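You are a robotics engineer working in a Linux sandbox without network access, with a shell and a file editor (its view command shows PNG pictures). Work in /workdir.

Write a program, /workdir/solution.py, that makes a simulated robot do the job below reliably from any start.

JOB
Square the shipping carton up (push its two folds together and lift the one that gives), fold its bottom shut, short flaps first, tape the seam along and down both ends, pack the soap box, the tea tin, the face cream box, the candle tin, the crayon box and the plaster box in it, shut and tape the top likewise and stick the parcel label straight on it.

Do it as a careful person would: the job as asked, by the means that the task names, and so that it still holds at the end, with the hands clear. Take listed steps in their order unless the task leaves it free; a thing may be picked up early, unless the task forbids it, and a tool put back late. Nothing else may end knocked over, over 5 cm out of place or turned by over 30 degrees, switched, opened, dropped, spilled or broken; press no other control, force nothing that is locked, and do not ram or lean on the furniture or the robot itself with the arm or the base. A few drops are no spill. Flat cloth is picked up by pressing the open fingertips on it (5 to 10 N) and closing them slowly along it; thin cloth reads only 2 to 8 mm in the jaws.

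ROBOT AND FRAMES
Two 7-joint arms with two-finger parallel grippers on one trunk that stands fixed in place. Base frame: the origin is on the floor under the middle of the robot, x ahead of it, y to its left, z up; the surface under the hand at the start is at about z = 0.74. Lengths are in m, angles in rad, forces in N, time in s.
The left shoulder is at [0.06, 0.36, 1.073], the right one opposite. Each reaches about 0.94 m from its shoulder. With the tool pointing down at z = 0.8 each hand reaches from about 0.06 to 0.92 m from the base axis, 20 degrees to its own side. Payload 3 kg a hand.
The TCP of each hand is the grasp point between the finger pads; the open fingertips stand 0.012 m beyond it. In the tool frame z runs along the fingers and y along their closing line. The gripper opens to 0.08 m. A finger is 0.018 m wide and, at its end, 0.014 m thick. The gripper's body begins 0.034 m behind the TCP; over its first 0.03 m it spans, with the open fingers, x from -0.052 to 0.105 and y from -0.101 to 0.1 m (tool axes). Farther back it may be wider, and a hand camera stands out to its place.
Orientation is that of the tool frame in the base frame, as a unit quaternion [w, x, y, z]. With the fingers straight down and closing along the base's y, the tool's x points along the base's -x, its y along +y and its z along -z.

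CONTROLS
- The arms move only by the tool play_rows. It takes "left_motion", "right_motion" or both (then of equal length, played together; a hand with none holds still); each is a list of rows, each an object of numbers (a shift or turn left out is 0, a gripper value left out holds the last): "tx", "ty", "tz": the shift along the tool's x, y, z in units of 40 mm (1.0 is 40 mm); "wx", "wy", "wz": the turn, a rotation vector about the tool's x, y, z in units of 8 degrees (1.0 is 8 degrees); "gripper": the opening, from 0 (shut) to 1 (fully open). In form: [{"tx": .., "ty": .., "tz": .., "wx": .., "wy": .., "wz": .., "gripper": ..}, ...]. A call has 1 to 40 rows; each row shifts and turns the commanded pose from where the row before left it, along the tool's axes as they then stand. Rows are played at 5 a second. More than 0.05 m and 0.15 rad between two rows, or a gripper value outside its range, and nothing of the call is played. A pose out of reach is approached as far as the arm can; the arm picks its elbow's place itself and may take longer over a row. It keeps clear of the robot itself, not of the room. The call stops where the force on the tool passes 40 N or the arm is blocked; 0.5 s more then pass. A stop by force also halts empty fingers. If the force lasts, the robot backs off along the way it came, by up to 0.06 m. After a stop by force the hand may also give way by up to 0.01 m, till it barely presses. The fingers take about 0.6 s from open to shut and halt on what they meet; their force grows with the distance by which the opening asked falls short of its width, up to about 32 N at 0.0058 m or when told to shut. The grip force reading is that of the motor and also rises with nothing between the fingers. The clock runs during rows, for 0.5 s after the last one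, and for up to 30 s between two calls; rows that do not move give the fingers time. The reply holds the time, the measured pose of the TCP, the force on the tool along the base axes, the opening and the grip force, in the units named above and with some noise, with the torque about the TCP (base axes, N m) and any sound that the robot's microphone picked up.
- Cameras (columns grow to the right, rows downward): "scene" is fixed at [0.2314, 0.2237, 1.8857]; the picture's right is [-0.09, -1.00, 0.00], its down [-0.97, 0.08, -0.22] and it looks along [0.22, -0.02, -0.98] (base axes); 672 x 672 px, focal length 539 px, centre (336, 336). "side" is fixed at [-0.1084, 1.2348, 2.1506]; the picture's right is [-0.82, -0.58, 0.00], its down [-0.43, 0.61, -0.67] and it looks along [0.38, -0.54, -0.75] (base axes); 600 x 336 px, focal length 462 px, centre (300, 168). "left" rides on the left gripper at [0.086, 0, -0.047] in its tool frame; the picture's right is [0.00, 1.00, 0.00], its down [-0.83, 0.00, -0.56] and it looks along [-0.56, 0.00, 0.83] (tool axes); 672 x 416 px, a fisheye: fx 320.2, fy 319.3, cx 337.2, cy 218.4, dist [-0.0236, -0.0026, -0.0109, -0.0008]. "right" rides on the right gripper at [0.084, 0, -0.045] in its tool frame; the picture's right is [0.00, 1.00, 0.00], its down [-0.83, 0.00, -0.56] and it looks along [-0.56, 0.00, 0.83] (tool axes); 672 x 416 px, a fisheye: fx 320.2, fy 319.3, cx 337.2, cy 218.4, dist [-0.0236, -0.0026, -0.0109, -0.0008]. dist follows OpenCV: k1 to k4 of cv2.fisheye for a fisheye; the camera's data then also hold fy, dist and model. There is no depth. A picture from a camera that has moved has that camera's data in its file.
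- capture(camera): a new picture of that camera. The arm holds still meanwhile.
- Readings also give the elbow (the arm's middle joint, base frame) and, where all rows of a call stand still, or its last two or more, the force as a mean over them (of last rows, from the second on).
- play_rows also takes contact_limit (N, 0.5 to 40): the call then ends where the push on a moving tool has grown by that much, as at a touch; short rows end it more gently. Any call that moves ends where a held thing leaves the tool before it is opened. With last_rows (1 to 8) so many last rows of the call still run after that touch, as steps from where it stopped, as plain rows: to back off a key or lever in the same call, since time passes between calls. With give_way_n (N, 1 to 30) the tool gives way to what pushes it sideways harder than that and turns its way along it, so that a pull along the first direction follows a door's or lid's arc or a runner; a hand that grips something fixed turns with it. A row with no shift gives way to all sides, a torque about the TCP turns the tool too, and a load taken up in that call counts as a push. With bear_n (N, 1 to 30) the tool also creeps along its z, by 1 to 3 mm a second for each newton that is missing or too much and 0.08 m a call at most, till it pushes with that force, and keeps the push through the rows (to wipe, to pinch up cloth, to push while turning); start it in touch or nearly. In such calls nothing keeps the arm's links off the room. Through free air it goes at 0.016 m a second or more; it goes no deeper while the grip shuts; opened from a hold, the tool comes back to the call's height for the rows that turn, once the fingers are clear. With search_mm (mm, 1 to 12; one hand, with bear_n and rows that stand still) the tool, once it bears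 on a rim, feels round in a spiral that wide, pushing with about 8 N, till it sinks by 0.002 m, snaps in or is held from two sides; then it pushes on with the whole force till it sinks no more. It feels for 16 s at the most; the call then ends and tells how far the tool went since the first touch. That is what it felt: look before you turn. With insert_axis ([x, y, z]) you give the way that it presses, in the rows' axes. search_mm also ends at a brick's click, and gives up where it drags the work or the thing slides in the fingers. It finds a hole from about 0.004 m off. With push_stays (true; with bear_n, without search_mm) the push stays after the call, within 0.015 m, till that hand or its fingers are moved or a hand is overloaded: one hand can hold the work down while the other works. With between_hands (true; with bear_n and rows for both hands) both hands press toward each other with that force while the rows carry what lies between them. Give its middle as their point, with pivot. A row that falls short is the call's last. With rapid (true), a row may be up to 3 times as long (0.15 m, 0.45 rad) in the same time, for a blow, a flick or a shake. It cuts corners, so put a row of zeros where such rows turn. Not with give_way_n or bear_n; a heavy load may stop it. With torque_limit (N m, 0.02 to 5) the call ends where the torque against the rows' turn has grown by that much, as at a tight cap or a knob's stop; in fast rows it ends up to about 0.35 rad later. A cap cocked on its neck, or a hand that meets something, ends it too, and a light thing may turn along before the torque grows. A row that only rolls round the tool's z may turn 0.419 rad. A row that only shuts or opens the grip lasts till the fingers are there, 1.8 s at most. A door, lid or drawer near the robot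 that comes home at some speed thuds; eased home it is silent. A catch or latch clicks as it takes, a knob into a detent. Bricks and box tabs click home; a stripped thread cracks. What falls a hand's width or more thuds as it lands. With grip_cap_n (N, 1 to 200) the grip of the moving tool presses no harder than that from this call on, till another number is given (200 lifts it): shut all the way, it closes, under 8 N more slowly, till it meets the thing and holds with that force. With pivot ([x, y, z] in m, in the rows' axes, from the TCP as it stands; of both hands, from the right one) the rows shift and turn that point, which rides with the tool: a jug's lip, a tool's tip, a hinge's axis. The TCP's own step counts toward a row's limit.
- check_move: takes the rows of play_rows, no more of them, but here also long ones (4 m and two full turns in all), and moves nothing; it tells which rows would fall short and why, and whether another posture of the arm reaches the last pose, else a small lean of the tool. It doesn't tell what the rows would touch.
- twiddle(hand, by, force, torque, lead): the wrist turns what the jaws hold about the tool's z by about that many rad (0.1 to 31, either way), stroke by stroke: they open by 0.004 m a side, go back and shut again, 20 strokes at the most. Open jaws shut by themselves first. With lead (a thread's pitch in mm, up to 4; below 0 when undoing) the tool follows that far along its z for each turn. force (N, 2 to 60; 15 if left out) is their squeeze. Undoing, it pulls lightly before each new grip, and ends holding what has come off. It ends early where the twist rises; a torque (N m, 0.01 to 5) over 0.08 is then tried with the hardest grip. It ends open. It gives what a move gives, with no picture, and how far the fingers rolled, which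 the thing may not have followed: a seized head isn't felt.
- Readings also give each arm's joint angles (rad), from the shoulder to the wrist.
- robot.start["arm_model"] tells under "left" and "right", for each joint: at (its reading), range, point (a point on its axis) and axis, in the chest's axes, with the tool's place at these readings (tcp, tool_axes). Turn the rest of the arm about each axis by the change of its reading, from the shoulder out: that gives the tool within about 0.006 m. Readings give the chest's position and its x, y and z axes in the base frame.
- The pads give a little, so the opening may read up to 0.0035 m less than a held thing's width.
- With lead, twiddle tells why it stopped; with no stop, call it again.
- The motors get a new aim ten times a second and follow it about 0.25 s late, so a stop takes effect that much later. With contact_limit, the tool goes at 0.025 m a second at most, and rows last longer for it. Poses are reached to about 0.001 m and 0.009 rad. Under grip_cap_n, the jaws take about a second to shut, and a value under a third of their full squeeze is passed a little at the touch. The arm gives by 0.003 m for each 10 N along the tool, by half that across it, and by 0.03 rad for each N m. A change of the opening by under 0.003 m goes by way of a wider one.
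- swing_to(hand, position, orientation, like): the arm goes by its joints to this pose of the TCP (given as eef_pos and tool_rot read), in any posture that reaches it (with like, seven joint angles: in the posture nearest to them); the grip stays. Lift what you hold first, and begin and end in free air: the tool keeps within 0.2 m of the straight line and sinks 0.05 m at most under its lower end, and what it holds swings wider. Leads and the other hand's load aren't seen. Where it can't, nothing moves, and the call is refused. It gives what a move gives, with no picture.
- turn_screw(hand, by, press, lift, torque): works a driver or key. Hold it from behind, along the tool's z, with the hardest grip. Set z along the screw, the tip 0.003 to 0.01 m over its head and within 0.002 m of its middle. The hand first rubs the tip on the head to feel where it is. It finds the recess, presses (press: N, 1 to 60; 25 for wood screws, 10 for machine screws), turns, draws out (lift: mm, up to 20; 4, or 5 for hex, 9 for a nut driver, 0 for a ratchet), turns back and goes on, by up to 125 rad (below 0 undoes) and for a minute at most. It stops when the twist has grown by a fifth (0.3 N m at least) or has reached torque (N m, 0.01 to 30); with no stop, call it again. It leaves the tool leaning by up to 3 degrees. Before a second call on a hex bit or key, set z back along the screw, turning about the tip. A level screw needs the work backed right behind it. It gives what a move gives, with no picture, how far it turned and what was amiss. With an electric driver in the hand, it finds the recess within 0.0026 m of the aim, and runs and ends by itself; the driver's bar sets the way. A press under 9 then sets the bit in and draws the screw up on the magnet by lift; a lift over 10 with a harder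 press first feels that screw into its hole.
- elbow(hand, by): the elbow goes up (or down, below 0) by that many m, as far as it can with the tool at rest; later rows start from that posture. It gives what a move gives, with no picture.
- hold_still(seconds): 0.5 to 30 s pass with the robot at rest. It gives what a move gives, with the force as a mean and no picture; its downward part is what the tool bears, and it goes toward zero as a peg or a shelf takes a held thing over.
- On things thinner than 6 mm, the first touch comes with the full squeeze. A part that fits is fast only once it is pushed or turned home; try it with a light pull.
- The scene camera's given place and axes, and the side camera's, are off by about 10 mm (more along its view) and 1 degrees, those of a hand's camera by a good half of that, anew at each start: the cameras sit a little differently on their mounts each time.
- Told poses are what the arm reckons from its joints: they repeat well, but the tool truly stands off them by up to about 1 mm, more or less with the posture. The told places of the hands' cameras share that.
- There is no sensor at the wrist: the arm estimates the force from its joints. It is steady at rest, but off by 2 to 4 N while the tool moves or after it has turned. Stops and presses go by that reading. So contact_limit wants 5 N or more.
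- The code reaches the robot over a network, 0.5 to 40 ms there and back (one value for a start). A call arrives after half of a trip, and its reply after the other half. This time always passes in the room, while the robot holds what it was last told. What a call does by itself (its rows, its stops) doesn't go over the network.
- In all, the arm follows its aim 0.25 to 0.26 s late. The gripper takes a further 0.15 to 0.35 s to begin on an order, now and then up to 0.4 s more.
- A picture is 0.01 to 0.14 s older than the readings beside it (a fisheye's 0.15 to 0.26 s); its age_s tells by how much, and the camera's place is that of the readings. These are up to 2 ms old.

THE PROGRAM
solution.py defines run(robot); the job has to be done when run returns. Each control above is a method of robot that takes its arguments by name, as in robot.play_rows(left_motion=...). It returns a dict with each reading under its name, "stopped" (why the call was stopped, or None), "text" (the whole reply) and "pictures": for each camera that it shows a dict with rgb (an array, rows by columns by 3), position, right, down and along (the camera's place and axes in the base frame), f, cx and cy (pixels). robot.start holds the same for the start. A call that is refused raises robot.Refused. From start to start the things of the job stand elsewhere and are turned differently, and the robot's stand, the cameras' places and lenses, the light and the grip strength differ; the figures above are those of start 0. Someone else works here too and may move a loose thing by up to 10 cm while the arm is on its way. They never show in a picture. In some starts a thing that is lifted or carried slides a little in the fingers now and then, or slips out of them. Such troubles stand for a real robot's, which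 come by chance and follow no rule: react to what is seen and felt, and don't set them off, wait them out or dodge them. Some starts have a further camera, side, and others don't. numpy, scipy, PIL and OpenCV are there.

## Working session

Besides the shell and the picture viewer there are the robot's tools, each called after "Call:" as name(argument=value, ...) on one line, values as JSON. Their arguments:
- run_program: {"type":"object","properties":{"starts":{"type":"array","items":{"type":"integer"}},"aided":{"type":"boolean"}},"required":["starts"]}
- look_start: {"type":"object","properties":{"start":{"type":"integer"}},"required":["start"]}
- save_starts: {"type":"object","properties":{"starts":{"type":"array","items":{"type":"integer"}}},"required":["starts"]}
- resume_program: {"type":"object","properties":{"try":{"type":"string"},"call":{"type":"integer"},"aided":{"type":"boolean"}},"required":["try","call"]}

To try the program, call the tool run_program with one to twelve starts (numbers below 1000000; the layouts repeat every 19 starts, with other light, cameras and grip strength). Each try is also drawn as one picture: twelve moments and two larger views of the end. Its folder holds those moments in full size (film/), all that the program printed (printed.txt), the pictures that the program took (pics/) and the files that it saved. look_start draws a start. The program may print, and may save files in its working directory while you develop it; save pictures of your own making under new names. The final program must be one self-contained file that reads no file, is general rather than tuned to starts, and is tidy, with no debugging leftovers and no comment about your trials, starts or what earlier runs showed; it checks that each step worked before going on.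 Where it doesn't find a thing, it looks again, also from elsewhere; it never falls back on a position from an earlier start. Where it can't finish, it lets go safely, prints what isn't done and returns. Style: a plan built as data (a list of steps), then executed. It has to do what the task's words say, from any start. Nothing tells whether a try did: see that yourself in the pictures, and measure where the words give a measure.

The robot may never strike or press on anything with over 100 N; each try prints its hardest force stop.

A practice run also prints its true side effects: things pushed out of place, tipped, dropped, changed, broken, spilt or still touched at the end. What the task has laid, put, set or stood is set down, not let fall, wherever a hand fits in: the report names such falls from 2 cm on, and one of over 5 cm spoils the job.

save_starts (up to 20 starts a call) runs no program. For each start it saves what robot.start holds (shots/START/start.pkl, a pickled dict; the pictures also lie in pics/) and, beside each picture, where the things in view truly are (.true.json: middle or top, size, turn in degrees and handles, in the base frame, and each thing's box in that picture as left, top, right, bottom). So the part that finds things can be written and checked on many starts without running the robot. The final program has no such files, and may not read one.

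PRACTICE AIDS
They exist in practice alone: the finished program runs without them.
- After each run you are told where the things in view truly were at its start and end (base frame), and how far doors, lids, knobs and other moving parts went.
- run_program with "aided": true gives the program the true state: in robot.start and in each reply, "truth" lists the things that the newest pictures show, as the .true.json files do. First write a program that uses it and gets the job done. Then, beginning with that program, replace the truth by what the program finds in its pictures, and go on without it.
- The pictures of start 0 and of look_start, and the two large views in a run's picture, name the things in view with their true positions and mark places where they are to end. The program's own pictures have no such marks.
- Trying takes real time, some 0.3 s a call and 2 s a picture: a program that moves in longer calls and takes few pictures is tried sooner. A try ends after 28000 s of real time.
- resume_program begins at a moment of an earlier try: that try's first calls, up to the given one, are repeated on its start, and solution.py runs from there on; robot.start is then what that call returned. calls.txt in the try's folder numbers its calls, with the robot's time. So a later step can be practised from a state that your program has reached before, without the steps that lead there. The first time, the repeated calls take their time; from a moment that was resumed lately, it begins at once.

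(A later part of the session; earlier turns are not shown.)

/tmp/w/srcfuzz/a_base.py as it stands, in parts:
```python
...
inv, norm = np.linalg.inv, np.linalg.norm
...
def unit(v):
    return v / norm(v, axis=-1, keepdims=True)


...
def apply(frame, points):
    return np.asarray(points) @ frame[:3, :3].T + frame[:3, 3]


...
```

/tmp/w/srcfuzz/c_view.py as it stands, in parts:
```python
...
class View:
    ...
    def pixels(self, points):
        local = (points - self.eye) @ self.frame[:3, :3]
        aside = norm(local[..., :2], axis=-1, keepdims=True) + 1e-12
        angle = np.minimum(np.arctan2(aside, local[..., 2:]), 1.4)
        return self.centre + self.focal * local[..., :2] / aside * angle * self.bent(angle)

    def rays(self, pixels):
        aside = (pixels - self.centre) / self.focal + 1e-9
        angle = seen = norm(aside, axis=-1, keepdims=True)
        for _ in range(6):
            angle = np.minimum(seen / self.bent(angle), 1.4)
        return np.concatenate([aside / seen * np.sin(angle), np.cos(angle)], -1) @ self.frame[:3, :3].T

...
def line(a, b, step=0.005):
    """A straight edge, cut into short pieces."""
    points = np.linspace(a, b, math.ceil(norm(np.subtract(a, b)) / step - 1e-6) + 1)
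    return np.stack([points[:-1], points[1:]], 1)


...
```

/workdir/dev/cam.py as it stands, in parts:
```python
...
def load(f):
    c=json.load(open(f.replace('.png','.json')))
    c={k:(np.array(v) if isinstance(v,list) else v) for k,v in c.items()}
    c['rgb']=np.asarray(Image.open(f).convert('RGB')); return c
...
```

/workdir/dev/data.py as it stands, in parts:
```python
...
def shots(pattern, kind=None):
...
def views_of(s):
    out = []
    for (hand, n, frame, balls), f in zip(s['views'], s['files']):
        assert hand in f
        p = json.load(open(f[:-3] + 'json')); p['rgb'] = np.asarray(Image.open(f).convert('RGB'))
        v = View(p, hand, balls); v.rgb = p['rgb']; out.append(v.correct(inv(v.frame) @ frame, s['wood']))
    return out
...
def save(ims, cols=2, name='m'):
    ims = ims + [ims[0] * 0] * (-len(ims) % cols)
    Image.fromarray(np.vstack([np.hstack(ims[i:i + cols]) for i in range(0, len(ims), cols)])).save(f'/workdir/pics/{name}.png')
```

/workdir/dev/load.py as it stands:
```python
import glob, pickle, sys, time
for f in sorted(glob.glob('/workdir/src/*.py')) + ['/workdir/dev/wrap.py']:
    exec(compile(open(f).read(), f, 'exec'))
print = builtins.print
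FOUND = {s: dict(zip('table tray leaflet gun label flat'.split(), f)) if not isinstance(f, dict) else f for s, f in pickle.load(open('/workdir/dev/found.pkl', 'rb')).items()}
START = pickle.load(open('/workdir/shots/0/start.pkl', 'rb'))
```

```bash
cd /workdir; sed -n 700,991p src/h_job.py
```

```text
        if "right" in self.put_down:
            self.lower_gun()
            self.release("right", 0.045)
        rig.rise("right", by=0.07)
        self.see_gun()
        if np.greater(apart(self.gun, self.gun_home), (0.02, 10)).any():
            self.slide_gun(self.gun_home)
            rig.rise("right", by=0.04)
        self.gun_home = None

    def check_tape(self, part):
        """Looks at the seam and both its ends.  A gap is given a second strip."""
        rig, frame = self.rig, self.see_flaps_again().frame
        if not self.carton.taped:
            raise Trouble("the flaps have come open")
        near, far = apply(frame, [(x, 0, -0.01) for x in (-0.1, 0.12)])
        beyond = self.vantage("left", far, yaw_of(frame) + vec(-150, -135, -120), (50, 58), (0.2, 0.24))
        rig.reach(beyond, look_pose(near, yaw_of(frame) + 45, 45, 0.26))
        gaps = untaped(self.eyes.snap(), self.carton)
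        self.strips[part] += 1
        if gaps and self.strips[part] < 2:
            raise Trouble("no tape is seen on the " + " and ".join(gaps))
        self.flaws += [f"tape the {part}'s {gap}" for gap in gaps]

    # ------------------------------------------------------------------------ packing

    def grips(self, item):
        """The ways to take an item so that it will stand level in the carton."""
        height, off = (item.size[2] - 0.008, -0.008) if item.side > 0 else (max(item.size[2] - 0.009, 0.015), 0.008)
        facing = pose(rotation=item_pose(item, 0, 0)[:3, :3])
        away = np.cross(unit((item.place[:3, 3] - self.rig.arms["left"].shoulder) * (1, 1, 0)), Z)
        for lean, angle in itertools.product((0, 6, 12), item.turns()):
            grip = item.place @ turn(Z, 90 + angle) @ shift(0, off * (item.size[0] > 0.04), height) @ facing
            yield lean, pose(grip[:3, 3], turn(away, lean)[:3, :3] @ grip[:3, :3])

    def best_grip(self, item):
        """The grip on the item that suits the arm and keeps clear of its neighbours, with a pose above it."""
        rig, self.items[item.name] = self.rig, item
        rig.room["items"] = [each.box() for each in self.items.values() if each is not item]
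        others, hand = rig.boxes(but=("tray", "table")), hand_balls(item.size[1] + 0.014)
        leans, grips = zip(*self.grips(item))
        swept = np.array([[placed(lifted(grip, z), hand) for z in sweep(0, 0.09, 0.02)] for grip in grips])
        costs = [lean / 150 + 20 * max(0.002 - gaps.min(), 0) for lean, gaps in zip(leans, clearance(swept, others))]
        return rig.easiest("left", [[lifted(grip, 0.09), grip] for grip in grips], costs)

    def see_item(self, item):
        """Looks for an item from over the place where it was."""
        self.rig.reach(self.best_grip(self.items[item.name]), self.watch("right", 0.46),
                       jaws={"left": item.size[1] + 0.014})
        return find_item([item], self.eyes.snap("left"), **table_area(self.table)) or self.seek_item(item)

    def seek_item(self, item):
        """Looks all over the table for an item that may have fallen, and then from close by."""
        rig, area = self.rig, table_area(self.table)
        views = self.eyes.corrected(self.look_round(vec(0, 0.05, 0.06)))
        found = find_item(item.restings(), views, **area)
        if found is None:
            raise Trouble(f"the {item.name} is not to be seen")
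        for bearings in ((0, 20, -20, 50), (-70, -50, -90, -120)):
            rig.reach(left=self.vantage("left", found.place[:3, 3], bearings, (65, 78), (0.26, 0.32)))
            views += self.eyes.snap("left")
        return find_item(item.restings(), views[-2:], **around(found.place, 0.12)) or found

    def pick(self, item):
        """Lifts the item; returns how high over its foot it is held."""
        rig, place, (length, width, height) = self.rig, item.place, item.size
        over, grip = self.best_grip(item)

        def lower(jaws=None):
            rig.reach(left=[lifted(grip, 0.045), grip], jaws=jaws)
            rig.go(left=grip, contact_limit=8)

        lower({"left": width + 0.014})
        found, quality = fit_item(item, self.eyes.snap("left"), place, 0.02)
        if apart(rig.tool("left"), grip)[0] > 0.004 or apart(found.place, place)[0] > 0.007 or quality < 0.25:
            raise Trouble(f"the {item.name} is not between the fingers")
        if abs(rig.jaws("left", 0) - width) > 0.008:
            raise Trouble(f"the {item.name} is not in the hand")
        spare = np.maximum(vec(length, 0, height) / 2 - 0.024, 0)
        rig.load["left"] = placed(inv(grip) @ lifted(place, height / 2), np.array(beads(-spare, spare, 0.03)))
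        self.put_down["left"] = lambda: rig.opening("left") > 0.01 and lower()
        rig.go(left=over)
        return grip[2, 3] - place[2, 3]

    def inside(self, item, *stations):
        return [self.carton.frame @ item_pose(item, *station) for station in stations]

    def stow(self, item):
        """Takes the item and stands it in the carton, by feel; all the way by feel, once anything has fallen in."""
        rig, held = self.rig, self.pick(item)
        over = (0, max(0.19, held + 0.15))
        rig.reach(left=self.inside(item, over, (0.026, 0.04, 12), (-0.019, 0.04, -5)))
        self.locate_carton("right")
        if rig.opening("left") < 0.01:
            raise Trouble(f"the {item.name} has slipped out")
        down = self.inside(item, over, (0, held + 0.085), (0, held + 0.04), (0.026, held + 0.026, 12),
                           (0.026, held - 0.005, 12))
        briskly = 2 if self.jumbled else 4
        rig.go(left=down[:briskly], speed=0.15)
        rig.go(left=down[briskly:], contact_limit=8)
        on_floor = rig.opening("left") > 0.01 and rig.tool("left")[2, 3] < FLOOR + held + 0.012
        self.release("left", item.size[1] + 0.012)
        self.jumbled |= not on_floor
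        if on_floor and item.row:
            self.push_home(item)
        else:
            rig.rise("left", by=0.025)
        rig.go(left=self.inside(item, (0, 0.19)))

    def push_home(self, item):
        """Pushes the item on to its end of the carton, by opening the fingers behind it."""
        rig, height = self.rig, item.size[2]
        high, low = height + 0.024, min(height, max(height - 0.026, 0.03))
        rig.go(left=self.inside(item, (0.02, high, 10)), speed=0.1)
        rig.go(left=self.inside(item, (-0.019, high, -5)), speed=0.05, jaws={"left": 0})
        if rig.go(left=self.inside(item, (-0.019, low, -5), (0.008, low)), contact_limit=12):
            rig.jaws("left", OPEN)
        else:
            self.jumbled = True
        rig.go(left=self.inside(item, (0, high)), jaws={"left": 0.06})

    def lies_inside(self, item):
        self.rig.reach(self.inside(item, (0, 0.19)), self.watch("right", 0.46))
        return share_inside(item, self.eyes.snap("left"), self.carton) > 0.2

    def pack(self, item):
        again = item.name in self.tried
        self.tried.add(item.name)
        if again and self.lies_inside(item):
            self.jumbled = True
        else:
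            item = self.seek_item(item) if again else self.see_item(item)
            self.rig.reach(right=self.watch("right", 0.46))
            self.stow(item)
            if not self.lies_inside(item):
                raise Trouble(f"the {item.name} is not seen in the carton")
        del self.items[item.name]

    # ------------------------------------------------------------------------ labelling

    def label_place(self):
        return self.carton.frame @ LABEL_PLACE

    def seen_label(self, views, raised=False):
        place = self.label_place()
        return find_label(views, place[2, 3], raised, **around(place, 0.14))

    def take_label(self):
        """Peels the label off the feeder by the end that stands out."""
        rig, self.carton_home = self.rig, None
        if "right" in self.put_down:
            return
        rig.reach(self.watch("left"), look_pose(self.label[:3, 3], -45, 64, 0.22), jaws={"right": LABEL_JAWS})
        self.label = self.locate("label", lambda views: find_label(views, **around(self.label, 0.2)),
                                 self.label, "right")
        rig.room["feeder"], self.pinch = feeder_boxes(self.label), LABEL_PINCH
        over, before, under, grip, *peeled = self.label @ LABEL_SCOOP
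        rig.reach(right=[over, before, under, grip])
        rig.go(right=before)
        rig.go(right=[under, under, under, grip], speed=0.05)
        rig.jaws("right", 0)
        rig.load["right"] = np.array(beads((0, 0, 0.03), (0, 0, 0.09), 0.04))
        self.put_down["right"] = lambda: self.lower_label(self.label)
        rig.go(right=peeled, speed=0.06)

    def lower_label(self, place):
        """Lowers the label till all of it lies on the place but the end that is held."""
        over, low = (lifted(place @ self.pinch, z) for z in (0.13, LABEL_RAISED))
        self.rig.reach(right=[over, low])
        self.rig.go(right=low, speed=0.08)

    def offer_label(self):
        """Tries the label on the carton, to see how it lies in the fingers."""
        rig = self.rig
        rig.reach(left=self.watch("left"))
        self.locate_carton("left")
        place = self.label_place()
        self.lower_label(place)
        for bearing, slope in ((-105, 58), (-120, 68), (-90, 50)):
            rig.reach(left=look_pose(place[:3, 3], yaw_of(place) + bearing, slope, 0.27))
            label = self.seen_label(self.eyes.snap("left"), raised=True)
            if label is not None:
                break
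        else:
            self.release("right", LABEL_JAWS)
            raise Trouble("the label is not in the fingers")
        self.offers += 1
        if self.offers < 3 and np.greater(apart(label, place), (0.025, 3.5)).any():
            self.pinch = inv(label) @ place @ self.pinch
            raise Trouble("the label lies askew")

    def lay_label(self):
        """The left hand pins the label's far end on the carton before the right one lets go."""
        rig, place = self.rig, self.label_place()
        if "right" in self.put_down:
            pin = place @ fingertip((0.042, 0, 0), turn(Y, 25) @ axes(-Z, X), x=FINGER_WIDTH / 2)
            rig.reach(left=[lifted(pin, 0.06), pin], jaws={"left": 0.02})
            rig.bear("left", pin, 6)
            self.release("right", 0.006)
        rig.retreat(right=[place @ shift(*by) @ self.pinch for by in ((-0.03, 0, 0.03), (-0.06, -0.06, 0.08))],
                    speed=0.06)

    def press_label(self):
        """Smooths the label from its middle outward, by opening the fingers on it."""
        rig = self.rig
        rig.reach(right=self.watch("right", 0.42))
        for y in (0, -0.025, 0.025):
            spot = self.label_place() @ fingertip((0, y, 0), axes(-Z, Y))
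            rig.rise("left", by=0.02, jaws={"left": 0})
            rig.reach(left=[lifted(spot, 0.015), spot])
            rig.bear("left", spot, 8)
            rig.jaws("left", OPEN)
        rig.rise("left")

    def check_label(self):
        label = inv(self.see_carton().frame) @ self.locate("label", self.seen_label, self.label_place(), *HANDS)
        if abs(wrap(yaw_of(label), 180)) > 6 or abs(label[1, 3]) > (WIDTH - LABEL_WIDTH) / 2 + 2 * CARD:
            self.flaws.append("get the label straight on the top")


# ---------------------------------------------------------------------------- the plan

# After a trouble the work goes on from so many steps back; the hand named in keeps holds on meanwhile.
Step = namedtuple("Step", "title action arguments back keeps", defaults=[(), 0, None])
TRIES = 6


def shutting(part, depth):
    return [Step(f"fold the {part}'s short flaps", Job.fold_short, (depth,)),
            Step(f"fold the {part}'s long flaps", Job.fold_long),
            Step(f"see that the {part} is shut", Job.see_seam, back=1),
            Step("take the tape gun", Job.take_gun, back=1, keeps="left"),
            Step(f"start the tape on the {part}'s far end", Job.start_tape, back=2, keeps="left"),
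            Step(f"tape the {part}'s seam and near end", Job.run_tape),
            Step("put the tape gun back", Job.return_gun, keeps="right"),
            Step(f"check the {part}'s tape", Job.check_tape, (part,), back=6)]


PLAN = [
    Step("find the things", Job.survey),
    Step("make room for taping", Job.nudge_leaflet),
    Step("make room round the flat carton", Job.lay_out),
    Step("square the carton up", Job.square, back=1),
    Step("turn its bottom up", Job.upturn),
    Step("bring it into the tape gun's reach", Job.bring),
    *shutting("bottom", 128),
    Step("turn the carton upright", Job.turn_upright),
    Step("bring it into the tape gun's reach", Job.bring),
    Step("spread the top's short flaps", Job.spread, (SHORT,)),
    Step("spread the top's long flaps", Job.spread, (LONG,)),
    *(Step(f"pack the {item.name}", Job.pack, (item,)) for item in ITEMS),
    Step("set the top's short flaps upright", Job.gather, (SHORT, 30)),
    Step("set the top's long flaps upright", Job.gather, (LONG, 0)),
    *shutting("top", 120),
    Step("take the label", Job.take_label, keeps="right"),
    Step("hold it straight over the carton", Job.offer_label, back=1, keeps="right"),
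    Step("lay it on the carton", Job.lay_label, keeps="right"),
    Step("press the label down", Job.press_label),
    Step("check the label", Job.check_label),
]


def execute(job, plan, at=0):
    """Works through the plan; returns the steps that are left undone."""
    troubles, failed = Counter(), None
    while at < len(plan):
        step = plan[at]
        try:
            if failed:
                job.recover(failed.keeps)
                failed = None
            step.action(job, *step.arguments)
            at += 1
        except (Trouble, job.rig.robot.Refused) as trouble:
            print(f"Trouble in the step '{step.title}': {trouble}")
            troubles[at] += 1
            if troubles[at] == TRIES:
                break
            if not failed:
                failed, at = step, at - step.back
    return plan[at:]


def run(robot):
    job = Job(robot)
    undone = [step.title for step in execute(job, PLAN)]
    if undone:
        for hand in HANDS:
            with suppress(Trouble, robot.Refused):
                job.let_go(hand)
    undone = job.flaws + undone
    print("Not done: " + "; ".join(undone) if undone else "The parcel is packed, taped and labelled.")
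```

```bash
cd /workdir; cat dev/data.py; cat dev/sub.py; cat dev/dryall; ls dev shots | head -80
```

```text
"""recorded views with truth"""
exec(open('/workdir/dev/load.py').read())
import json, os
from PIL import Image
exec(open('/workdir/dev/aid.py').read().split('def record(')[0]); exec('def true_fallen(' + open('/workdir/dev/aid.py').read().split('def true_fallen(')[1].split('\n#END')[0])
def shots(pattern, kind=None):
    for d in sorted(glob.glob('/workdir/runs/' + pattern)):
        if not os.path.exists(d + '/shots.pkl'): continue
        pics = [p for p in sorted(glob.glob(d + '/pics/*.png'), key=lambda p: int(os.path.basename(p).split('_')[0])) if '/000_' not in p]
        S = pickle.load(open(d + '/shots.pkl', 'rb'))
        ok = lambda o: all(v[1] + o <= len(pics) and v[0] in pics[v[1] - 1 + o] and norm(json.load(open(pics[v[1] - 1 + o][:-3] + 'json'))['position'] - v[2][:3, 3]) < .025 for s in S for v in s['views'])
        off = next((o for o in (0, 1, 2) if ok(o)), None)
        if off is None: continue
        for k, s in enumerate(S):
            if kind and s['kind'] != kind: continue
            s['name'] = f"{os.path.basename(d).replace('start', '')}:{k} step {s['step']}"; s['files'] = [pics[v[1] - 1 + off] for v in s['views']]
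            yield s
def views_of(s):
    out = []
    for (hand, n, frame, balls), f in zip(s['views'], s['files']):
        assert hand in f
        p = json.load(open(f[:-3] + 'json')); p['rgb'] = np.asarray(Image.open(f).convert('RGB'))
        v = View(p, hand, balls); v.rgb = p['rgb']; out.append(v.correct(inv(v.frame) @ frame, s['wood']))
    return out
def draw(view, *sets, gamma=.7, scale=1):
    im = np.ascontiguousarray(np.uint8(255 * (view.rgb / 255) ** gamma)); im = cv2.resize(im, None, fx=scale, fy=scale, interpolation=cv2.INTER_CUBIC)
    for (pieces, solids), col in zip(sets, ((0, 255, 0), (255, 0, 0), (0, 0, 255))):
        for p in view.pixels(pieces.mean(1)[view.sees(pieces.mean(1), solids)]): cv2.circle(im, tuple(np.int32(np.rint((p + .5) * scale - .5))), 0 if scale == 1 else 1, col, -1)
    return im
def save(ims, cols=2, name='m'):
    ims = ims + [ims[0] * 0] * (-len(ims) % cols)
    Image.fromarray(np.vstack([np.hstack(ims[i:i + cols]) for i in range(0, len(ims), cols)])).save(f'/workdir/pics/{name}.png')
def sub(f, a, b):
    f = f if '/' in f else [p for p in __import__('glob').glob('/workdir/src/' + f + '_*.py')][0]
    s = open(f).read(); assert s.count(a) == 1, (f, a, s.count(a)); open(f, 'w').write(s.replace(a, b))
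def span(f, a, b, new):
    """replace from the start of a up to (not including) b"""
    f = f if '/' in f else [p for p in __import__('glob').glob('/workdir/src/' + f + '_*.py')][0]
    s = open(f).read(); assert s.count(a) == 1, (f, a, s.count(a)); i = s.index(a); j = s.index(b, i + 1) if b else len(s); open(f, 'w').write(s[:i] + new + s[j:])
#!/bin/bash
export OMP_NUM_THREADS=1; cd /workdir; A=(); B=(); k=0
for s in "$@"; do if [ $((k%2)) = 0 ]; then A+=($s); else B+=($s); fi; k=$((k+1)); done
python3 dev/dry.py ${A[@]} > /tmp/w/o1 2>&1 & python3 dev/dry.py ${B[@]} > /tmp/w/o2 2>&1; wait; cat /tmp/w/o1 /tmp/w/o2 | cut -c1-200
dev:
aid.py
cam.py
data.py
dry.py
dryall
e1.py
e10.py
e11.py
e12.py
e13.py
e14.py
e15.py
e16.py
e2.py
e3.py
e4.py
e5.py
e6.py
e7.py
e8.py
e9.py
exe.py
fake.py
found.pkl
kin.py
known.py
last
lay.py
layouts.pkl
lg
lib0.py
load.py
mont.py
res
sub.py
sum
wrap.py
x1.py
x_drop.py
x_label.py

shots:
0
1
10
11
12
13
14
15
16
17
18
2
3
4
5
6
7
8
9
```

```bash
cd /workdir; grep -n "def find_table" -A42 src/d_find.py | head -90; cat src/f_eyes.py; cat dev/dry.py
```

```text
11:def find_table(top):
12-    """The frame at the table's near left corner."""
13-    wood = top.colour("wood")
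14-
15-    def rise(profile):
16-        return np.convolve(profile, [1] * 8 + [-1] * 8, "same")
17-
18-    ahead = rise(wood[np.abs(top.ys) < 0.4].mean(0))[top.xs < 0.6]
19-    aside = rise(wood[:, np.abs(top.xs - 0.6) < 0.15].mean(1))
20-    sides = np.interp(top.ys - TABLE_WIDTH, top.ys, aside) - aside
21-    return shift(top.xs[ahead.argmax()], top.ys[np.where(top.ys > 0.35, sides, 0).argmax()], TABLE)
22-
23-
24-def find_tray(views, places):
25-    middle = pose(np.mean([place[:3, 3] for place in places], axis=0))
26-    inner, outer = oblong(-0.16, -0.095, 0.16, 0.095), oblong(-0.18, -0.115, 0.18, 0.115)
27-    frame, _ = TopView(views, TRAY_FLOOR, **around(middle, 0.22)).find_patches(
28-        [("wood", -3, inner), ("wood", 2, outer), ("grey", 0.5, inner), *((item.colour, 4, inner) for item in ITEMS)],
29-        range(0, 180, 4))
30-    return frame
31-
32-
33-def find_leaflet(top):
34-    """The middle of the leaflet's foot, with x pointing under it."""
35-    frame, score = top.find_patches([("grey", 1, oblong(0, -0.21, 0.02, 0.21)),
36-                                     ("white", 0.5, oblong(0, -0.21, 0.15, 0.21)),
37-                                     ("wood", 1, oblong(-0.02, -0.21, 0, 0.21))], range(-30, 31, 2))
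38-    return frame if score > 1.5 else None
39-
40-
41-GUN_EDGES = np.concatenate([outline(disc(ROLL, ROLL_RADIUS)), outline(disc(ROLL, CORE_RADIUS)),
42-                            *(line((-0.06, y, z), (0.055, y, z), 0.003)
43-                              for y in (-0.011, 0.011) for z in (-0.017, 0.017)),
44-                            line((-0.06, -0.011, 0.017), (-0.06, 0.011, 0.017), 0.002)])
45-GUN_SOLIDS = [Box(pose(), (-0.06, -0.011, -0.017), (0.06, 0.011, 0.017)),
46-              Box(pose(ROLL), (-0.04, -0.04, -0.048), (0.04, 0.04, 0))]
47-
48-
49-def find_gun(views, **area):
50-    top = TopView(views, GUN_HEIGHT + 0.02, **area)
51-    frame, score = top.find_patches([("blue", 1, disc(ROLL, CORE_RADIUS)), ("orange", 2, disc(ROLL, ROLL_RADIUS)),
52-                                     ("orange", -1, disc(ROLL, CORE_RADIUS)),
53-                                     ("blue", 1, oblong(-0.06, -0.011, 0.06, 0.011))], range(0, 360, 4))


class Eyes:
    """Takes pictures with the hands' cameras."""

    def __init__(self, rig):
        self.rig, self.mounts, self.wood = rig, None, None

    def take(self, hands=HANDS):
        rig = self.rig
        rig.wait()
        balls = np.concatenate([rig.arms[h].balls(rig.joints(h), hand_balls(rig.opening(h)))[0] for h in HANDS])
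        return [View(rig.robot.capture(camera=hand)["pictures"][hand], hand, balls) for hand in hands]

    def corrected(self, views):
        return [view.correct(self.mounts[view.hand], self.wood) for view in views]

    def calibrate(self, views):
        self.mounts, self.wood = camera_mounts(views), wood_colour(views)
        return self.corrected(views)

    def snap(self, *hands):
        return self.corrected(self.take(hands or HANDS))
"""dry.py [-v] starts: the plan on a kinematic robot, with things where they are expected"""
import sys, os; sys.path.insert(0, '/workdir/dev'); from fake import Fake
exec(open('/workdir/dev/load.py').read())
LAY = pickle.load(open('/workdir/dev/layouts.pkl', 'rb')); V = '-v' in sys.argv
exec(open('/workdir/dev/exe.py').read()); ANG = {}
def layout(n):
    """n >= 19: layout n % 19 seen from another stand"""
    f = dict(FOUND[n % 19]); T = LAY[n % 19]; r = np.random.default_rng(n)
    d = vec(r.choice([.25, .3, .35, .4, .45]), r.choice([.55, .6, .65, .7, .75]), TABLE) - f['table'][:3, 3] if n >= 19 else 0 * X; d[2] = 0
    f = {k: pose(d) @ v @ (level(*r.normal(0, .003, 2), 0, r.normal(0, 1)) if n >= 19 and k != 'table' else pose()) for k, v in f.items()}
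    return f, {i.name: dict(T[i.name], centre=d + T[i.name]['centre']) for i in ITEMS}
def dry(n):
    f, T = layout(n); worst = {}; cur = [None]
    def watch(s, e):
        for h, err in e.items():
            b = job.rig.arms[h].balls(s.q[h][None], np.concatenate([hand_balls(s.op[h]), job.rig.load[h] * (1, 1, 1, .4 if h == 'left' or 'label' in cur[0] else 1)]))[0]
            o = HANDS[h == 'left']; ob = job.rig.arms[o].balls(s.q[o][None], np.concatenate([hand_balls(s.op[o]), job.rig.load[o]]))[0]
            vals = {h[0] + ' miss': .004 - np.max(err), 'arms': spacing(b, ob) - .005, **{h[0] + ' ' + k: clearance(b[12:], v) + (.003 if k == 'table' else 0 if k == 'items' else -.005) for k, v in job.rig.room.items() if v and k != 'carton' and not (k == 'tray' and 'pack' in cur[0]) and not (k == 'gun' and 'tape gun' in cur[0] and 'reach' not in cur[0]) and not (k == 'feeder' and 'label' in cur[0])}}
            for k, v in vals.items():
                if v < worst.get(k, (0,))[0] and not (k == 'r rack' and s.t < 45) and not (k == 'r table' and 'tape gun' in cur[0]):
                    own = job.rig.arms[h].owner + [7] * 99; tag = ''
                    if k == 'arms': i, j = np.unravel_index((norm(b[:, None, :3] - ob[:, :3], axis=-1) - b[:, None, 3] - ob[:, 3]).argmin(), (len(b), len(ob))); tag = f'{h[0]}{own[i]}-{own[j]}'
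                    elif 'miss' not in k: tag = own[12 + np.min([x.distance(b[12:, :3]) - b[12:, 3] for x in job.rig.room[k[2:]]], 0).argmin()]
                    worst[k] = (round(float(v), 3), tag, *[fr.lineno for fr in traceback.extract_stack() if 'h_job' in fr.filename])
    r = Fake(n % 19, watch); job = Job(r)
    job.eyes.take = lambda *h: job.rig.wait() or [0, 0]; job.eyes.calibrate = job.eyes.corrected = lambda v: v
    items = {i.name: i._replace(place=level(*T[i.name]['centre'][:2], TRAY_FLOOR, 0 if i.shape == 'tin' else T[i.name]['yaw'])) for i in ITEMS}
    globals().update(TopView=lambda *a: 0, find_carton=lambda v, g, *o: g, handle_share=lambda *v: 1, untaped=lambda *a: [], share_inside=lambda *a: 1, fit_item=lambda i, v, p, r: (i, 1), find_item=lambda i, *a, **k: items[i[0].name],
                     **{'find_' + n: lambda *a, n=n, **k: f[n] if getattr(job, n) is None else getattr(job, n) for n in f})
    globals()['find_label'] = lambda v, z=None, r=0, **k: f['label'] if z is None else job.label_place()
    job.rig.force = lambda h: vec(0, 10 * own_side(h), 20) * r.calls
    jaws = job.rig.jaws; way0 = job.rig.way
    def way(h, *a):
        w = way0(h, *a)
        if '-w' in sys.argv and (w.swings or w.strain > .03): print('    way', h, [fr.lineno for fr in traceback.extract_stack() if 'h_job' in fr.filename], f'strain {w.strain:.2f}', 'SWING' if w.swings else '', w.trail[0].round(2), w.trail[-1].round(2))
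        return w
    job.rig.way = way
    def fake_jaws(h, o):
        if o == 0: o = .022 if 'take the tape' in cur[0] else step.arguments[0].size[1] if 'pack' in cur[0] else .003 if 'bring' in cur[0] else 0
        return jaws(h, o)
    job.rig.jaws = fake_jaws; go0 = job.rig.go
    def go(*a, **k):
        if 'room for taping' in cur[0] and 'contact_limit' in k:
            p = apply(inv(job.leaflet) @ k['left'], (-.009, 0, .012)); c = -.16 ** 2 / p[1]; job.leaflet = job.leaflet @ shift(.095, c) @ turn(Z, -math.degrees((p[0] - .018) / (p[1] - c))) @ shift(-.095, -c); print(n, 'NUDGE', p.round(3), xyyaw(job.leaflet))
        return go0(*a, **k)
    job.rig.go = go
    first, last = (int(os.environ.get(k, v)) for k, v in (('F', 0), ('L', 99)))
    for k, step in list(enumerate(PLAN))[first:last + 1]:
        if k == first and k: s, (r.q, r.op, r.aim) = pickle.load(open(f'/tmp/w/s{n}_{k}', 'rb')); restore(job, s); job.rig.wait()
        pickle.dump((state_of(job), (r.q, r.op, r.aim)), open(f'/tmp/w/s{n}_{k}', 'wb'))
        cur[0] = step.title; worst.clear(); t, sw, c = r.t, r.swings, time.process_time()
        try: step.action(job, *step.arguments); msg = ''
        except Trouble as e: msg = 'TROUBLE ' + str(e) + ' @' + str([fr.lineno for fr in traceback.extract_tb(sys.exc_info()[2]) if 'h_job' in fr.filename])
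        bad = {k: v for k, v in worst.items() if v[0] < -.002}
        if V or bad or msg: print(n, k, step.title, f't={r.t - t:.0f} swings={r.swings - sw} cpu={time.process_time() - c:.1f}', bad or '', msg, xyyaw(job.carton.frame if job.carton else job.flat))
        if msg: break
    print(n, f'total t={r.t:.0f} swings={r.swings} calls={r.calls}', 'edge', f['table'][0, 3].round(2), 'work', xyyaw(job.work_spot()), flush=True)
    return job
if __name__ == '__main__':
    for n in [int(a) for a in sys.argv[1:] if a[0] != '-']: job = dry(n)
```

```bash
cd /workdir; cat > /tmp/rk.py <<'E'
exec(open('/workdir/dev/load.py').read())
from PIL import Image
ims=[]
for n in (11,14,5,0,7,18):
    s=pickle.load(open(f'/workdir/shots/{n}/start.pkl','rb')); t=FOUND[n]['table']
    print(n,t[:3,3],list(s['pictures']))
    for cam in ('scene',):
        p=s['pictures'][cam]; im=np.ascontiguousarray(np.uint8(255*(p['rgb']/255)**.7))
        def px(P):
            d=np.array(P)-p['position']; return (int(p['cx']+p['f']*(d@p['right'])/(d@p['along'])),int(p['cy']+p['f']*(d@p['down'])/(d@p['along'])))
        for dx,c in ((0,(255,0,0)),(.1,(0,255,0)),(-.1,(255,255,0))):
            cv2.line(im,px(apply(t,(dx,-1.2,-.74))),px(apply(t,(dx,-1.2,.7))),c,1)
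        ims.append(im[100:,336:])
Image.fromarray(np.hstack(ims)).save('/workdir/pics/m.png')
E
python3 /tmp/rk.py
```

```text
11 [0.352 0.754 0.74 ] ['scene', 'right', 'left', 'side']
14 [0.348 0.754 0.74 ] ['scene', 'right', 'left', 'side']
5 [0.4   0.754 0.74 ] ['scene', 'right', 'left', 'side']
0 [0.252 0.702 0.74 ] ['scene', 'right', 'left', 'side']
7 [0.352 0.654 0.74 ] ['scene', 'right', 'left', 'side']
18 [0.252 0.658 0.74 ] ['scene', 'right', 'left', 'side']
```

View /workdir/pics/m.png

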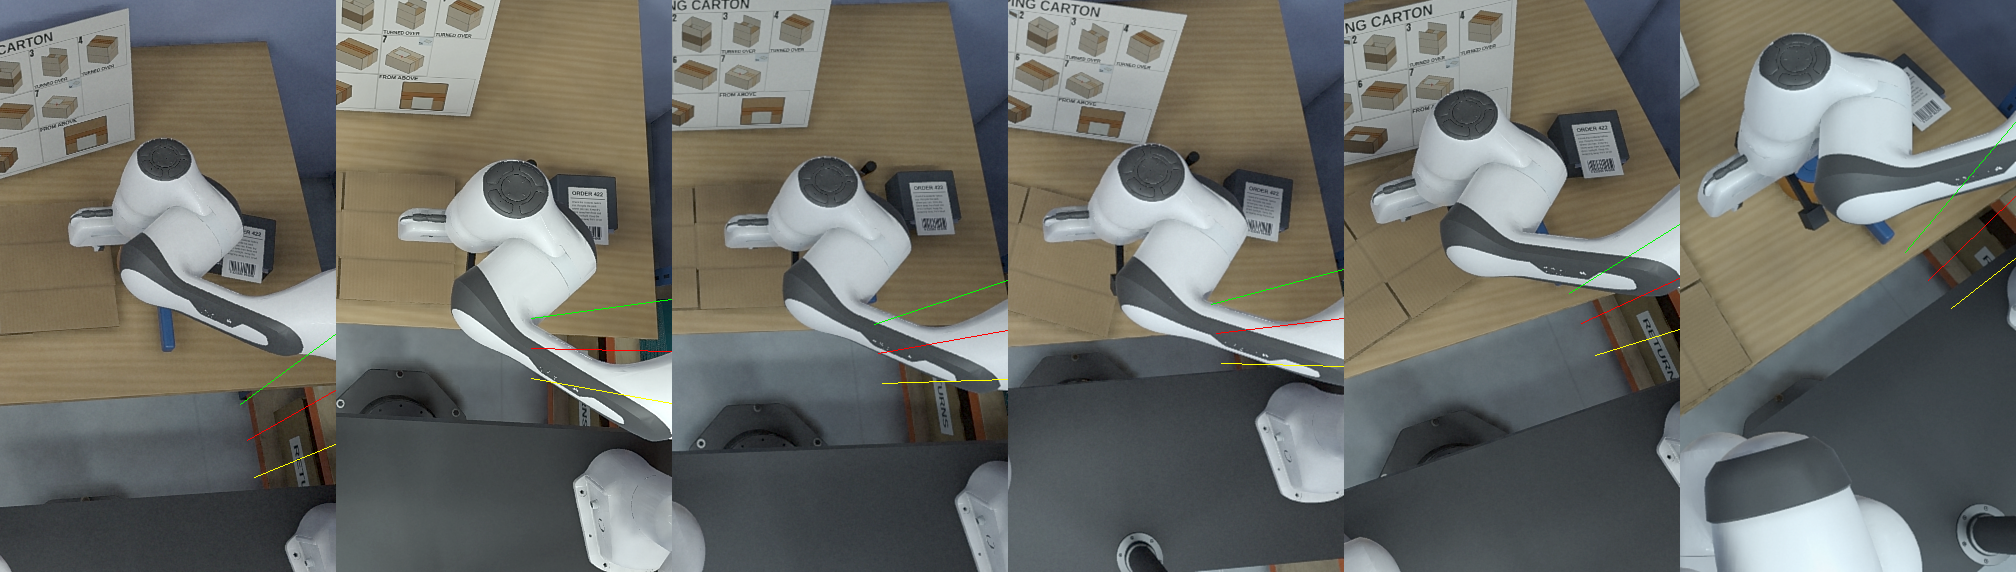

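```bash
cd /workdir; cat > /tmp/rk.py <<'E'
exec(open('/workdir/dev/load.py').read())
from PIL import Image
ims=[]
for n in (11,14,5,0,7,18):
    s=pickle.load(open(f'/workdir/shots/{n}/start.pkl','rb')); t=FOUND[n]['table']
    for cam in ('side',):
        p=s['pictures'][cam]; im=np.ascontiguousarray(np.uint8(255*(p['rgb']/255)**.7))
        def px(P):
            d=np.array(P)-p['position']; return (int(p['cx']+p['f']*(d@p['right'])/(d@p['along'])),int(p['cy']+p['f']*(d@p['down'])/(d@p['along'])))
        for dx,c in ((0,(255,0,0)),(.1,(0,255,0)),(-.1,(255,255,0))):
            cv2.line(im,px(apply(t,(dx,-1.2,-.74))),px(apply(t,(dx,-1.2,.7))),c,1)
        ims.append(im)
Image.fromarray(np.vstack([np.hstack(ims[i:i+3]) for i in (0,3)])).save('/workdir/pics/m.png')
E
python3 /tmp/rk.py; ls runs | tail -12; ls runs/070_*68*/pics | head -20
```

```text
069_start56
069_start65
069_start66
069_start67
070_start54
070_start55
070_start56
070_start68
070_start69
070_start70
070_start71
070_start72
000_left.json
000_left.png
000_right.json
000_right.png
000_scene.json
000_scene.png
000_side.json
000_side.png
003_left.json
003_left.png
004_right.json
004_right.png
008_left.json
008_left.png
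009_right.json
009_right.png
012_left.json
012_left.png
013_right.json
013_right.png
```

View /workdir/pics/m.png

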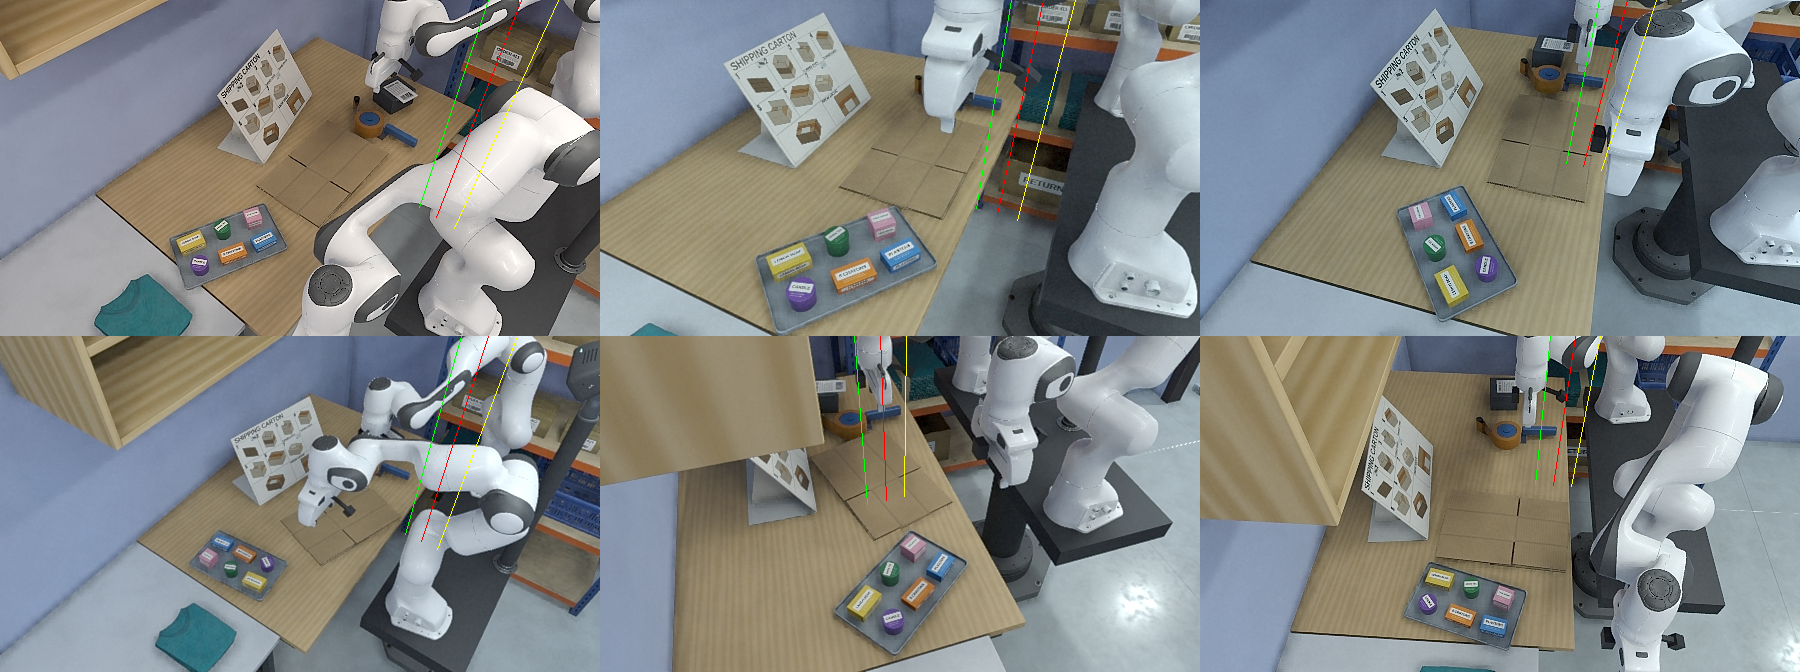

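```bash
cd /workdir; cat > /tmp/rk.py <<'E'
exec(open('/workdir/dev/data.py').read())
ims=[]
t=FOUND[11]['table']
c=[]
for s in shots('070_start68'):
    for k,(hand,n,frame,balls) in enumerate(s['views']):
        P=apply(t,(0.1,-1.2,0.0)); d=unit(apply(inv(frame),P))
        c.append((d[2],s,k,frame[:3,3]))
c.sort(key=lambda a:-a[0]); seen=[]
for sc,s,k,p in c:
    if any(norm(p-q)<.06 for q in seen): continue
    seen.append(p)
    v=views_of(s)[k]; print(round(sc,2),s['name'],v.hand,p.round(2))
    sets=[(line(apply(t,(dx,dy,-.74)),apply(t,(dx,dy,.7)),.01),[]) for dx,dy in ((.1,-1.2),(0,-1.2),(.1,-1.3))]
    im=np.ascontiguousarray(np.uint8(255*(v.rgb/255)**.6))
    for (pc,_),col in zip(sets,((0,255,0),(255,0,0),(255,255,0))):
        for q in v.pixels(pc.mean(1)): cv2.circle(im,tuple(np.int32(q)),0,col,-1)
    ims.append(im)
    if len(ims)==6: break
save(ims,3)
E
python3 /tmp/rk.py
```

```text
0.96 070_68:20 step 14 left [0.39 0.33 1.12]
0.96 070_68:0 step 0 right [ 0.45 -0.02  1.14]
0.93 070_68:0 step 0 right [ 0.49 -0.28  1.16]
0.89 070_68:11 step 3 left [0.39 0.47 1.08]
0.89 070_68:9 step 2 left [0.6  0.39 0.99]
0.86 070_68:10 step 2 left [0.53 0.48 1.01]
```

View /workdir/pics/m.png

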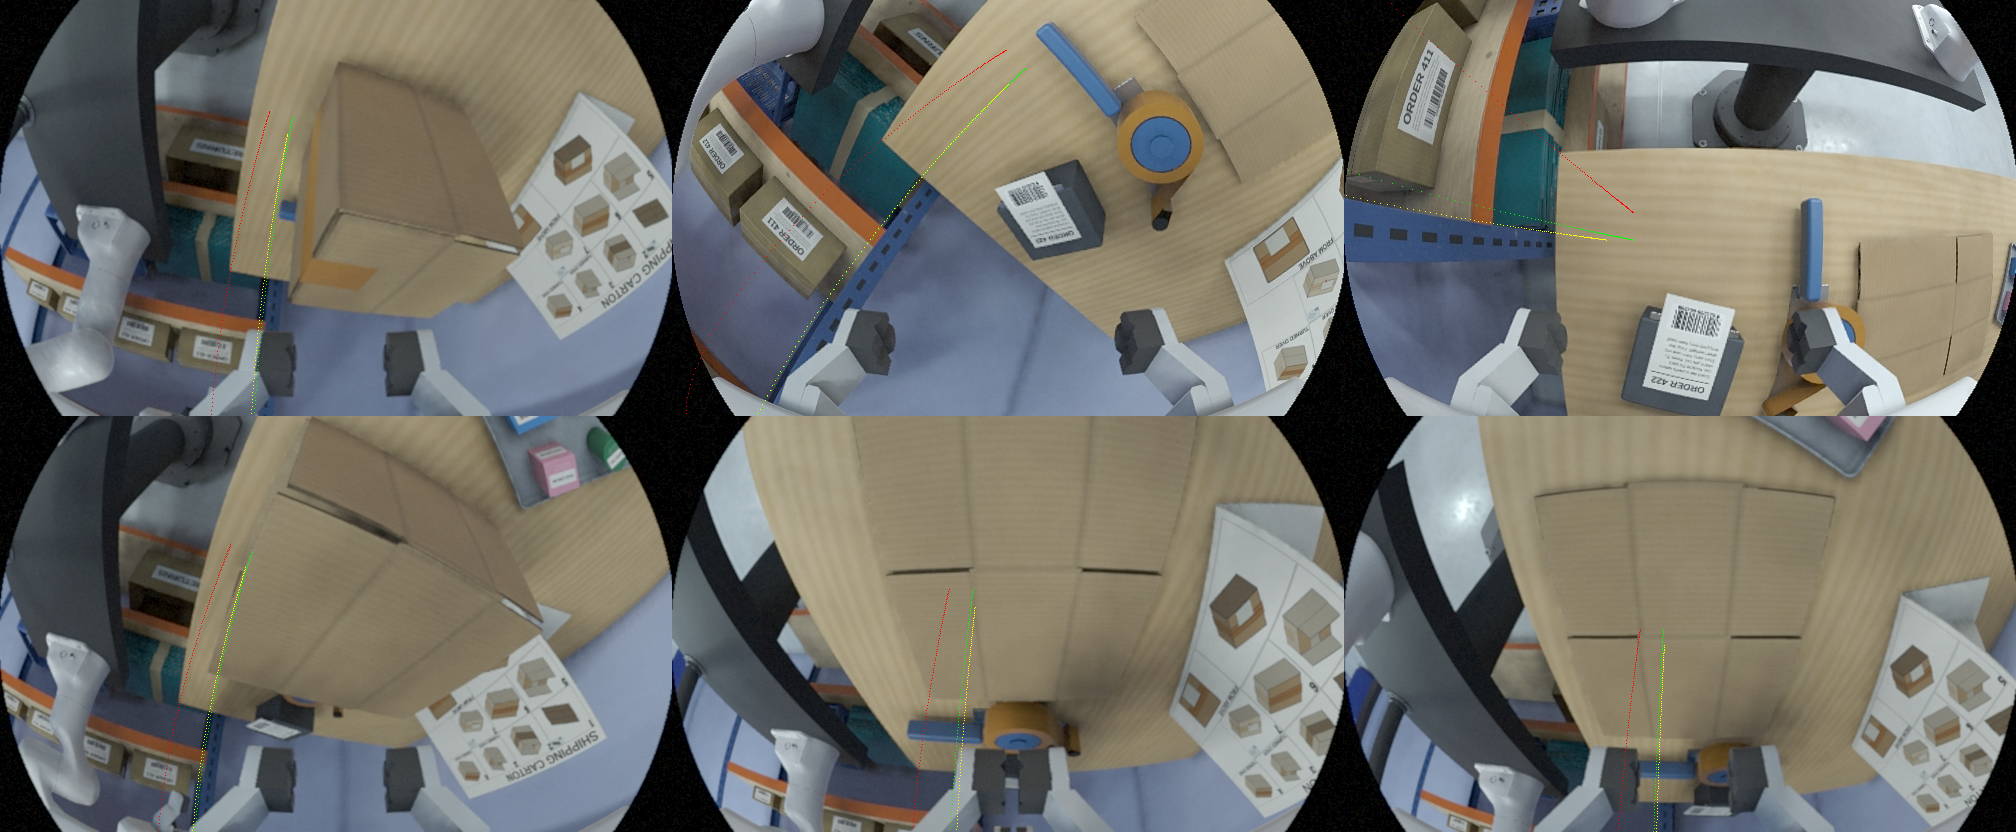

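```bash
cd /workdir; grep -n "def \|^class " src/c_view.py | head -50; cat >> /tmp/rk.py <<'E'
E
cat > /tmp/rk2.py <<'E'
src=open('/tmp/rk.py').read().replace("    ims.append(im)","    ims.append(im); VV.append(v)").replace("ims=[]","ims=[]; VV=[]").replace("save(ims,3)","")
exec(src)
crop=lambda im,x,y: cv2.resize(im[y-30:y+30,x-30:x+30],None,fx=8,fy=8,interpolation=cv2.INTER_CUBIC)
pts=[(261,321),(194,236),(139,221)]
save([crop(ims[k],*pts[k]) for k in range(3)],3)
def tri(pts):
    r=least_squares(lambda P: np.concatenate([VV[k].pixels(P[None])[0]-p for k,p in enumerate(pts) if p]),apply(t,(.1,-1.22,.2)))
    print(apply(inv(t),r.x).round(3),r.fun.round(1))
tri(pts)
tri([(262,316),(199,232),(150,222)]); tri([(260,330),(186,246),(128,219)])
E
python3 /tmp/rk2.py
```

```text
10:class View:
13:    def __init__(self, picture, hand, robot_balls):
32:    def eye(self):
35:    def correct(self, mount, wood):
48:    def bent(self, angle):
51:    def pixels(self, points):
57:    def rays(self, pixels):
64:    def sees(self, points, solids=()):
70:    def depths(self, solids):
76:    def edge(self, pixels, normals):
83:    def across(self, pieces):
88:    def along(self, pieces):
96:def sample(image, pixels):
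101:def oblong(x0, y0, x1, y1, z=0.0):
105:def disc(centre, radius):
109:def line(a, b, step=0.005):
115:def outline(corners, step=0.005):
119:def fit(views, model, values, spans, rounds=(1, 0.35, 0.12, 0.04)):
149:def quality_of(fitted):
153:def fit_frame(views, frame, pieces, solids=(), reach=0.012, angle=5):
155:    def model(x, y, yaw):
163:class TopView:
166:    def __init__(self, views, z, low=(0.1, -0.75), high=(1.1, 0.85), cell=0.004):
174:    def blend(self, layers):
177:    def colour(self, name):
180:    def strokes(self):
191:    def search(self, layers, kernels, yaws):
202:    def find_patches(self, patches, yaws):
207:        def kernels(yaw):
217:    def find_edges(self, pieces, yaws):
220:        def kernels(yaw):
231:class Space:
234:    def __init__(self, views, solids):
237:    def colour(self, name, points):
247:def wood_colour(views):
253:def camera_mounts(views):
268:    def mounts(values):
272:    def meeting(values, pairs):
0.96 070_68:20 step 14 left [0.39 0.33 1.12]
0.96 070_68:0 step 0 right [ 0.45 -0.02  1.14]
0.93 070_68:0 step 0 right [ 0.49 -0.28  1.16]
0.89 070_68:11 step 3 left [0.39 0.47 1.08]
0.89 070_68:9 step 2 left [0.6  0.39 0.99]
0.86 070_68:10 step 2 left [0.53 0.48 1.01]
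[ 0.102 -1.241  0.132] [ 0.   6.2 10.2 -1.5 -2.4 -4.8]
[ 0.103 -1.231  0.124] [ 0.   7.4 10.  -2.7 -2.6 -4.4]
[ 0.102 -1.236  0.158] [ 0.5  6.1 10.7 -1.2 -2.4 -5.1]
```

View /workdir/pics/m.png

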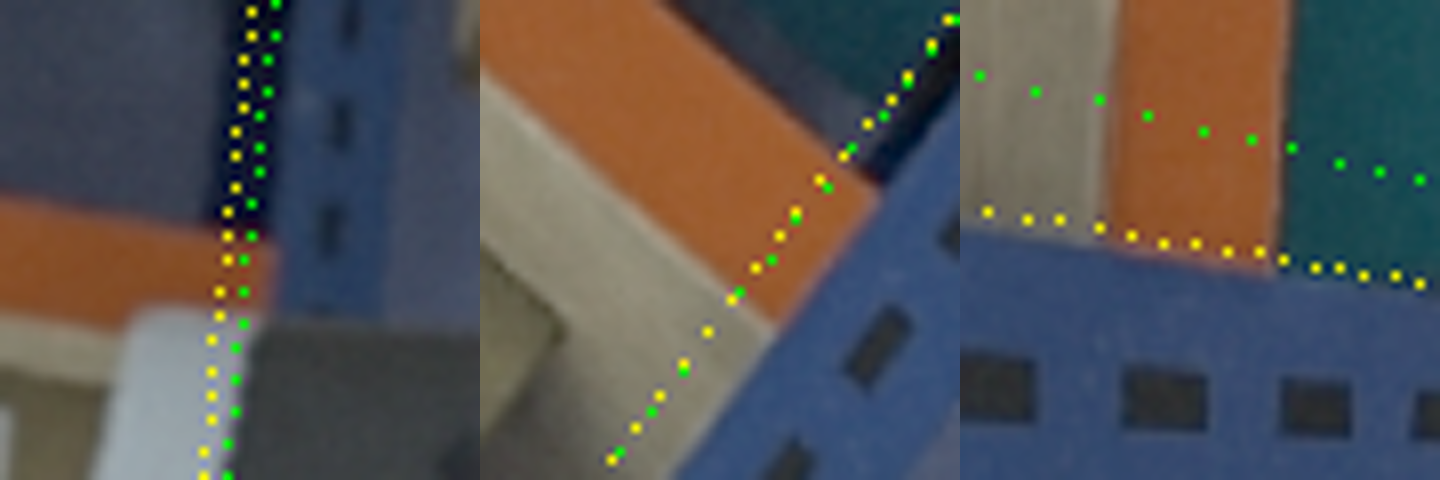

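```bash
cd /workdir; cat >> /tmp/rk2.py <<'E'
print('exact')
tri([(265.2,321),(213.7,229.3),(148.1,224.9)]); tri([None,(200.7,246.5),(127,221.7)])
# far edge of the post
for k,p in ((0,(280,310)),(2,(56,262)),(2,(150,260))):
    r=VV[k].rays(np.array([p],float))[0]; e=VV[k].frame[:3,3]
    for y in (-1.21,-1.23): print(k, apply(inv(t), e+r*((t[1,3]+y-e[1])/r[1])).round(3))
E
python3 /tmp/rk2.py | tail -9
```

```text
exact
[ 0.11  -1.236  0.115] [-0.5  0.1  0.4  0.1 -0.  -0.1]
[ 0.11  -1.236  0.156] [ 0.3  0.1 -0.  -0.2]
0 [ 0.144 -1.21   0.086]
0 [ 0.147 -1.23   0.079]
2 [ 0.146 -1.21   0.276]
2 [ 0.148 -1.23   0.26 ]
2 [ 0.146 -1.21   0.149]
2 [ 0.148 -1.23   0.119]
```

```bash
cd /workdir; cat > /tmp/rk3.py <<'E'
exec(open('/workdir/dev/data.py').read())
ims=[]
for run in ['070_start%d'%n for n in (54,55,56,69,70,71,72)]+['069_start%d'%n for n in (65,66,67)]:
    n=int(run.split('start')[1]); t=FOUND[n%19]['table']
    s=next(shots(run)); P=apply(t,(0.11,-1.236,0.115))
    k=max(range(len(s['views'])),key=lambda k: unit(apply(inv(s['views'][k][2]),P))[2]-norm(s['views'][k][2][:3,3]-P)/2)
    v=views_of(s)[k]; im=np.pad(np.uint8(255*(v.rgb/255)**.6),((50,50),(50,50),(0,0))); x,y=np.int32(v.pixels(P[None])[0])+50
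    c=cv2.resize(im[y-40:y+40,x-40:x+40],None,fx=3,fy=3); cv2.circle(c,(121,121),3,(0,255,0),-1); ims.append(c)
save(ims,5)
E
python3 /tmp/rk3.py
```

```text
(no output)
```

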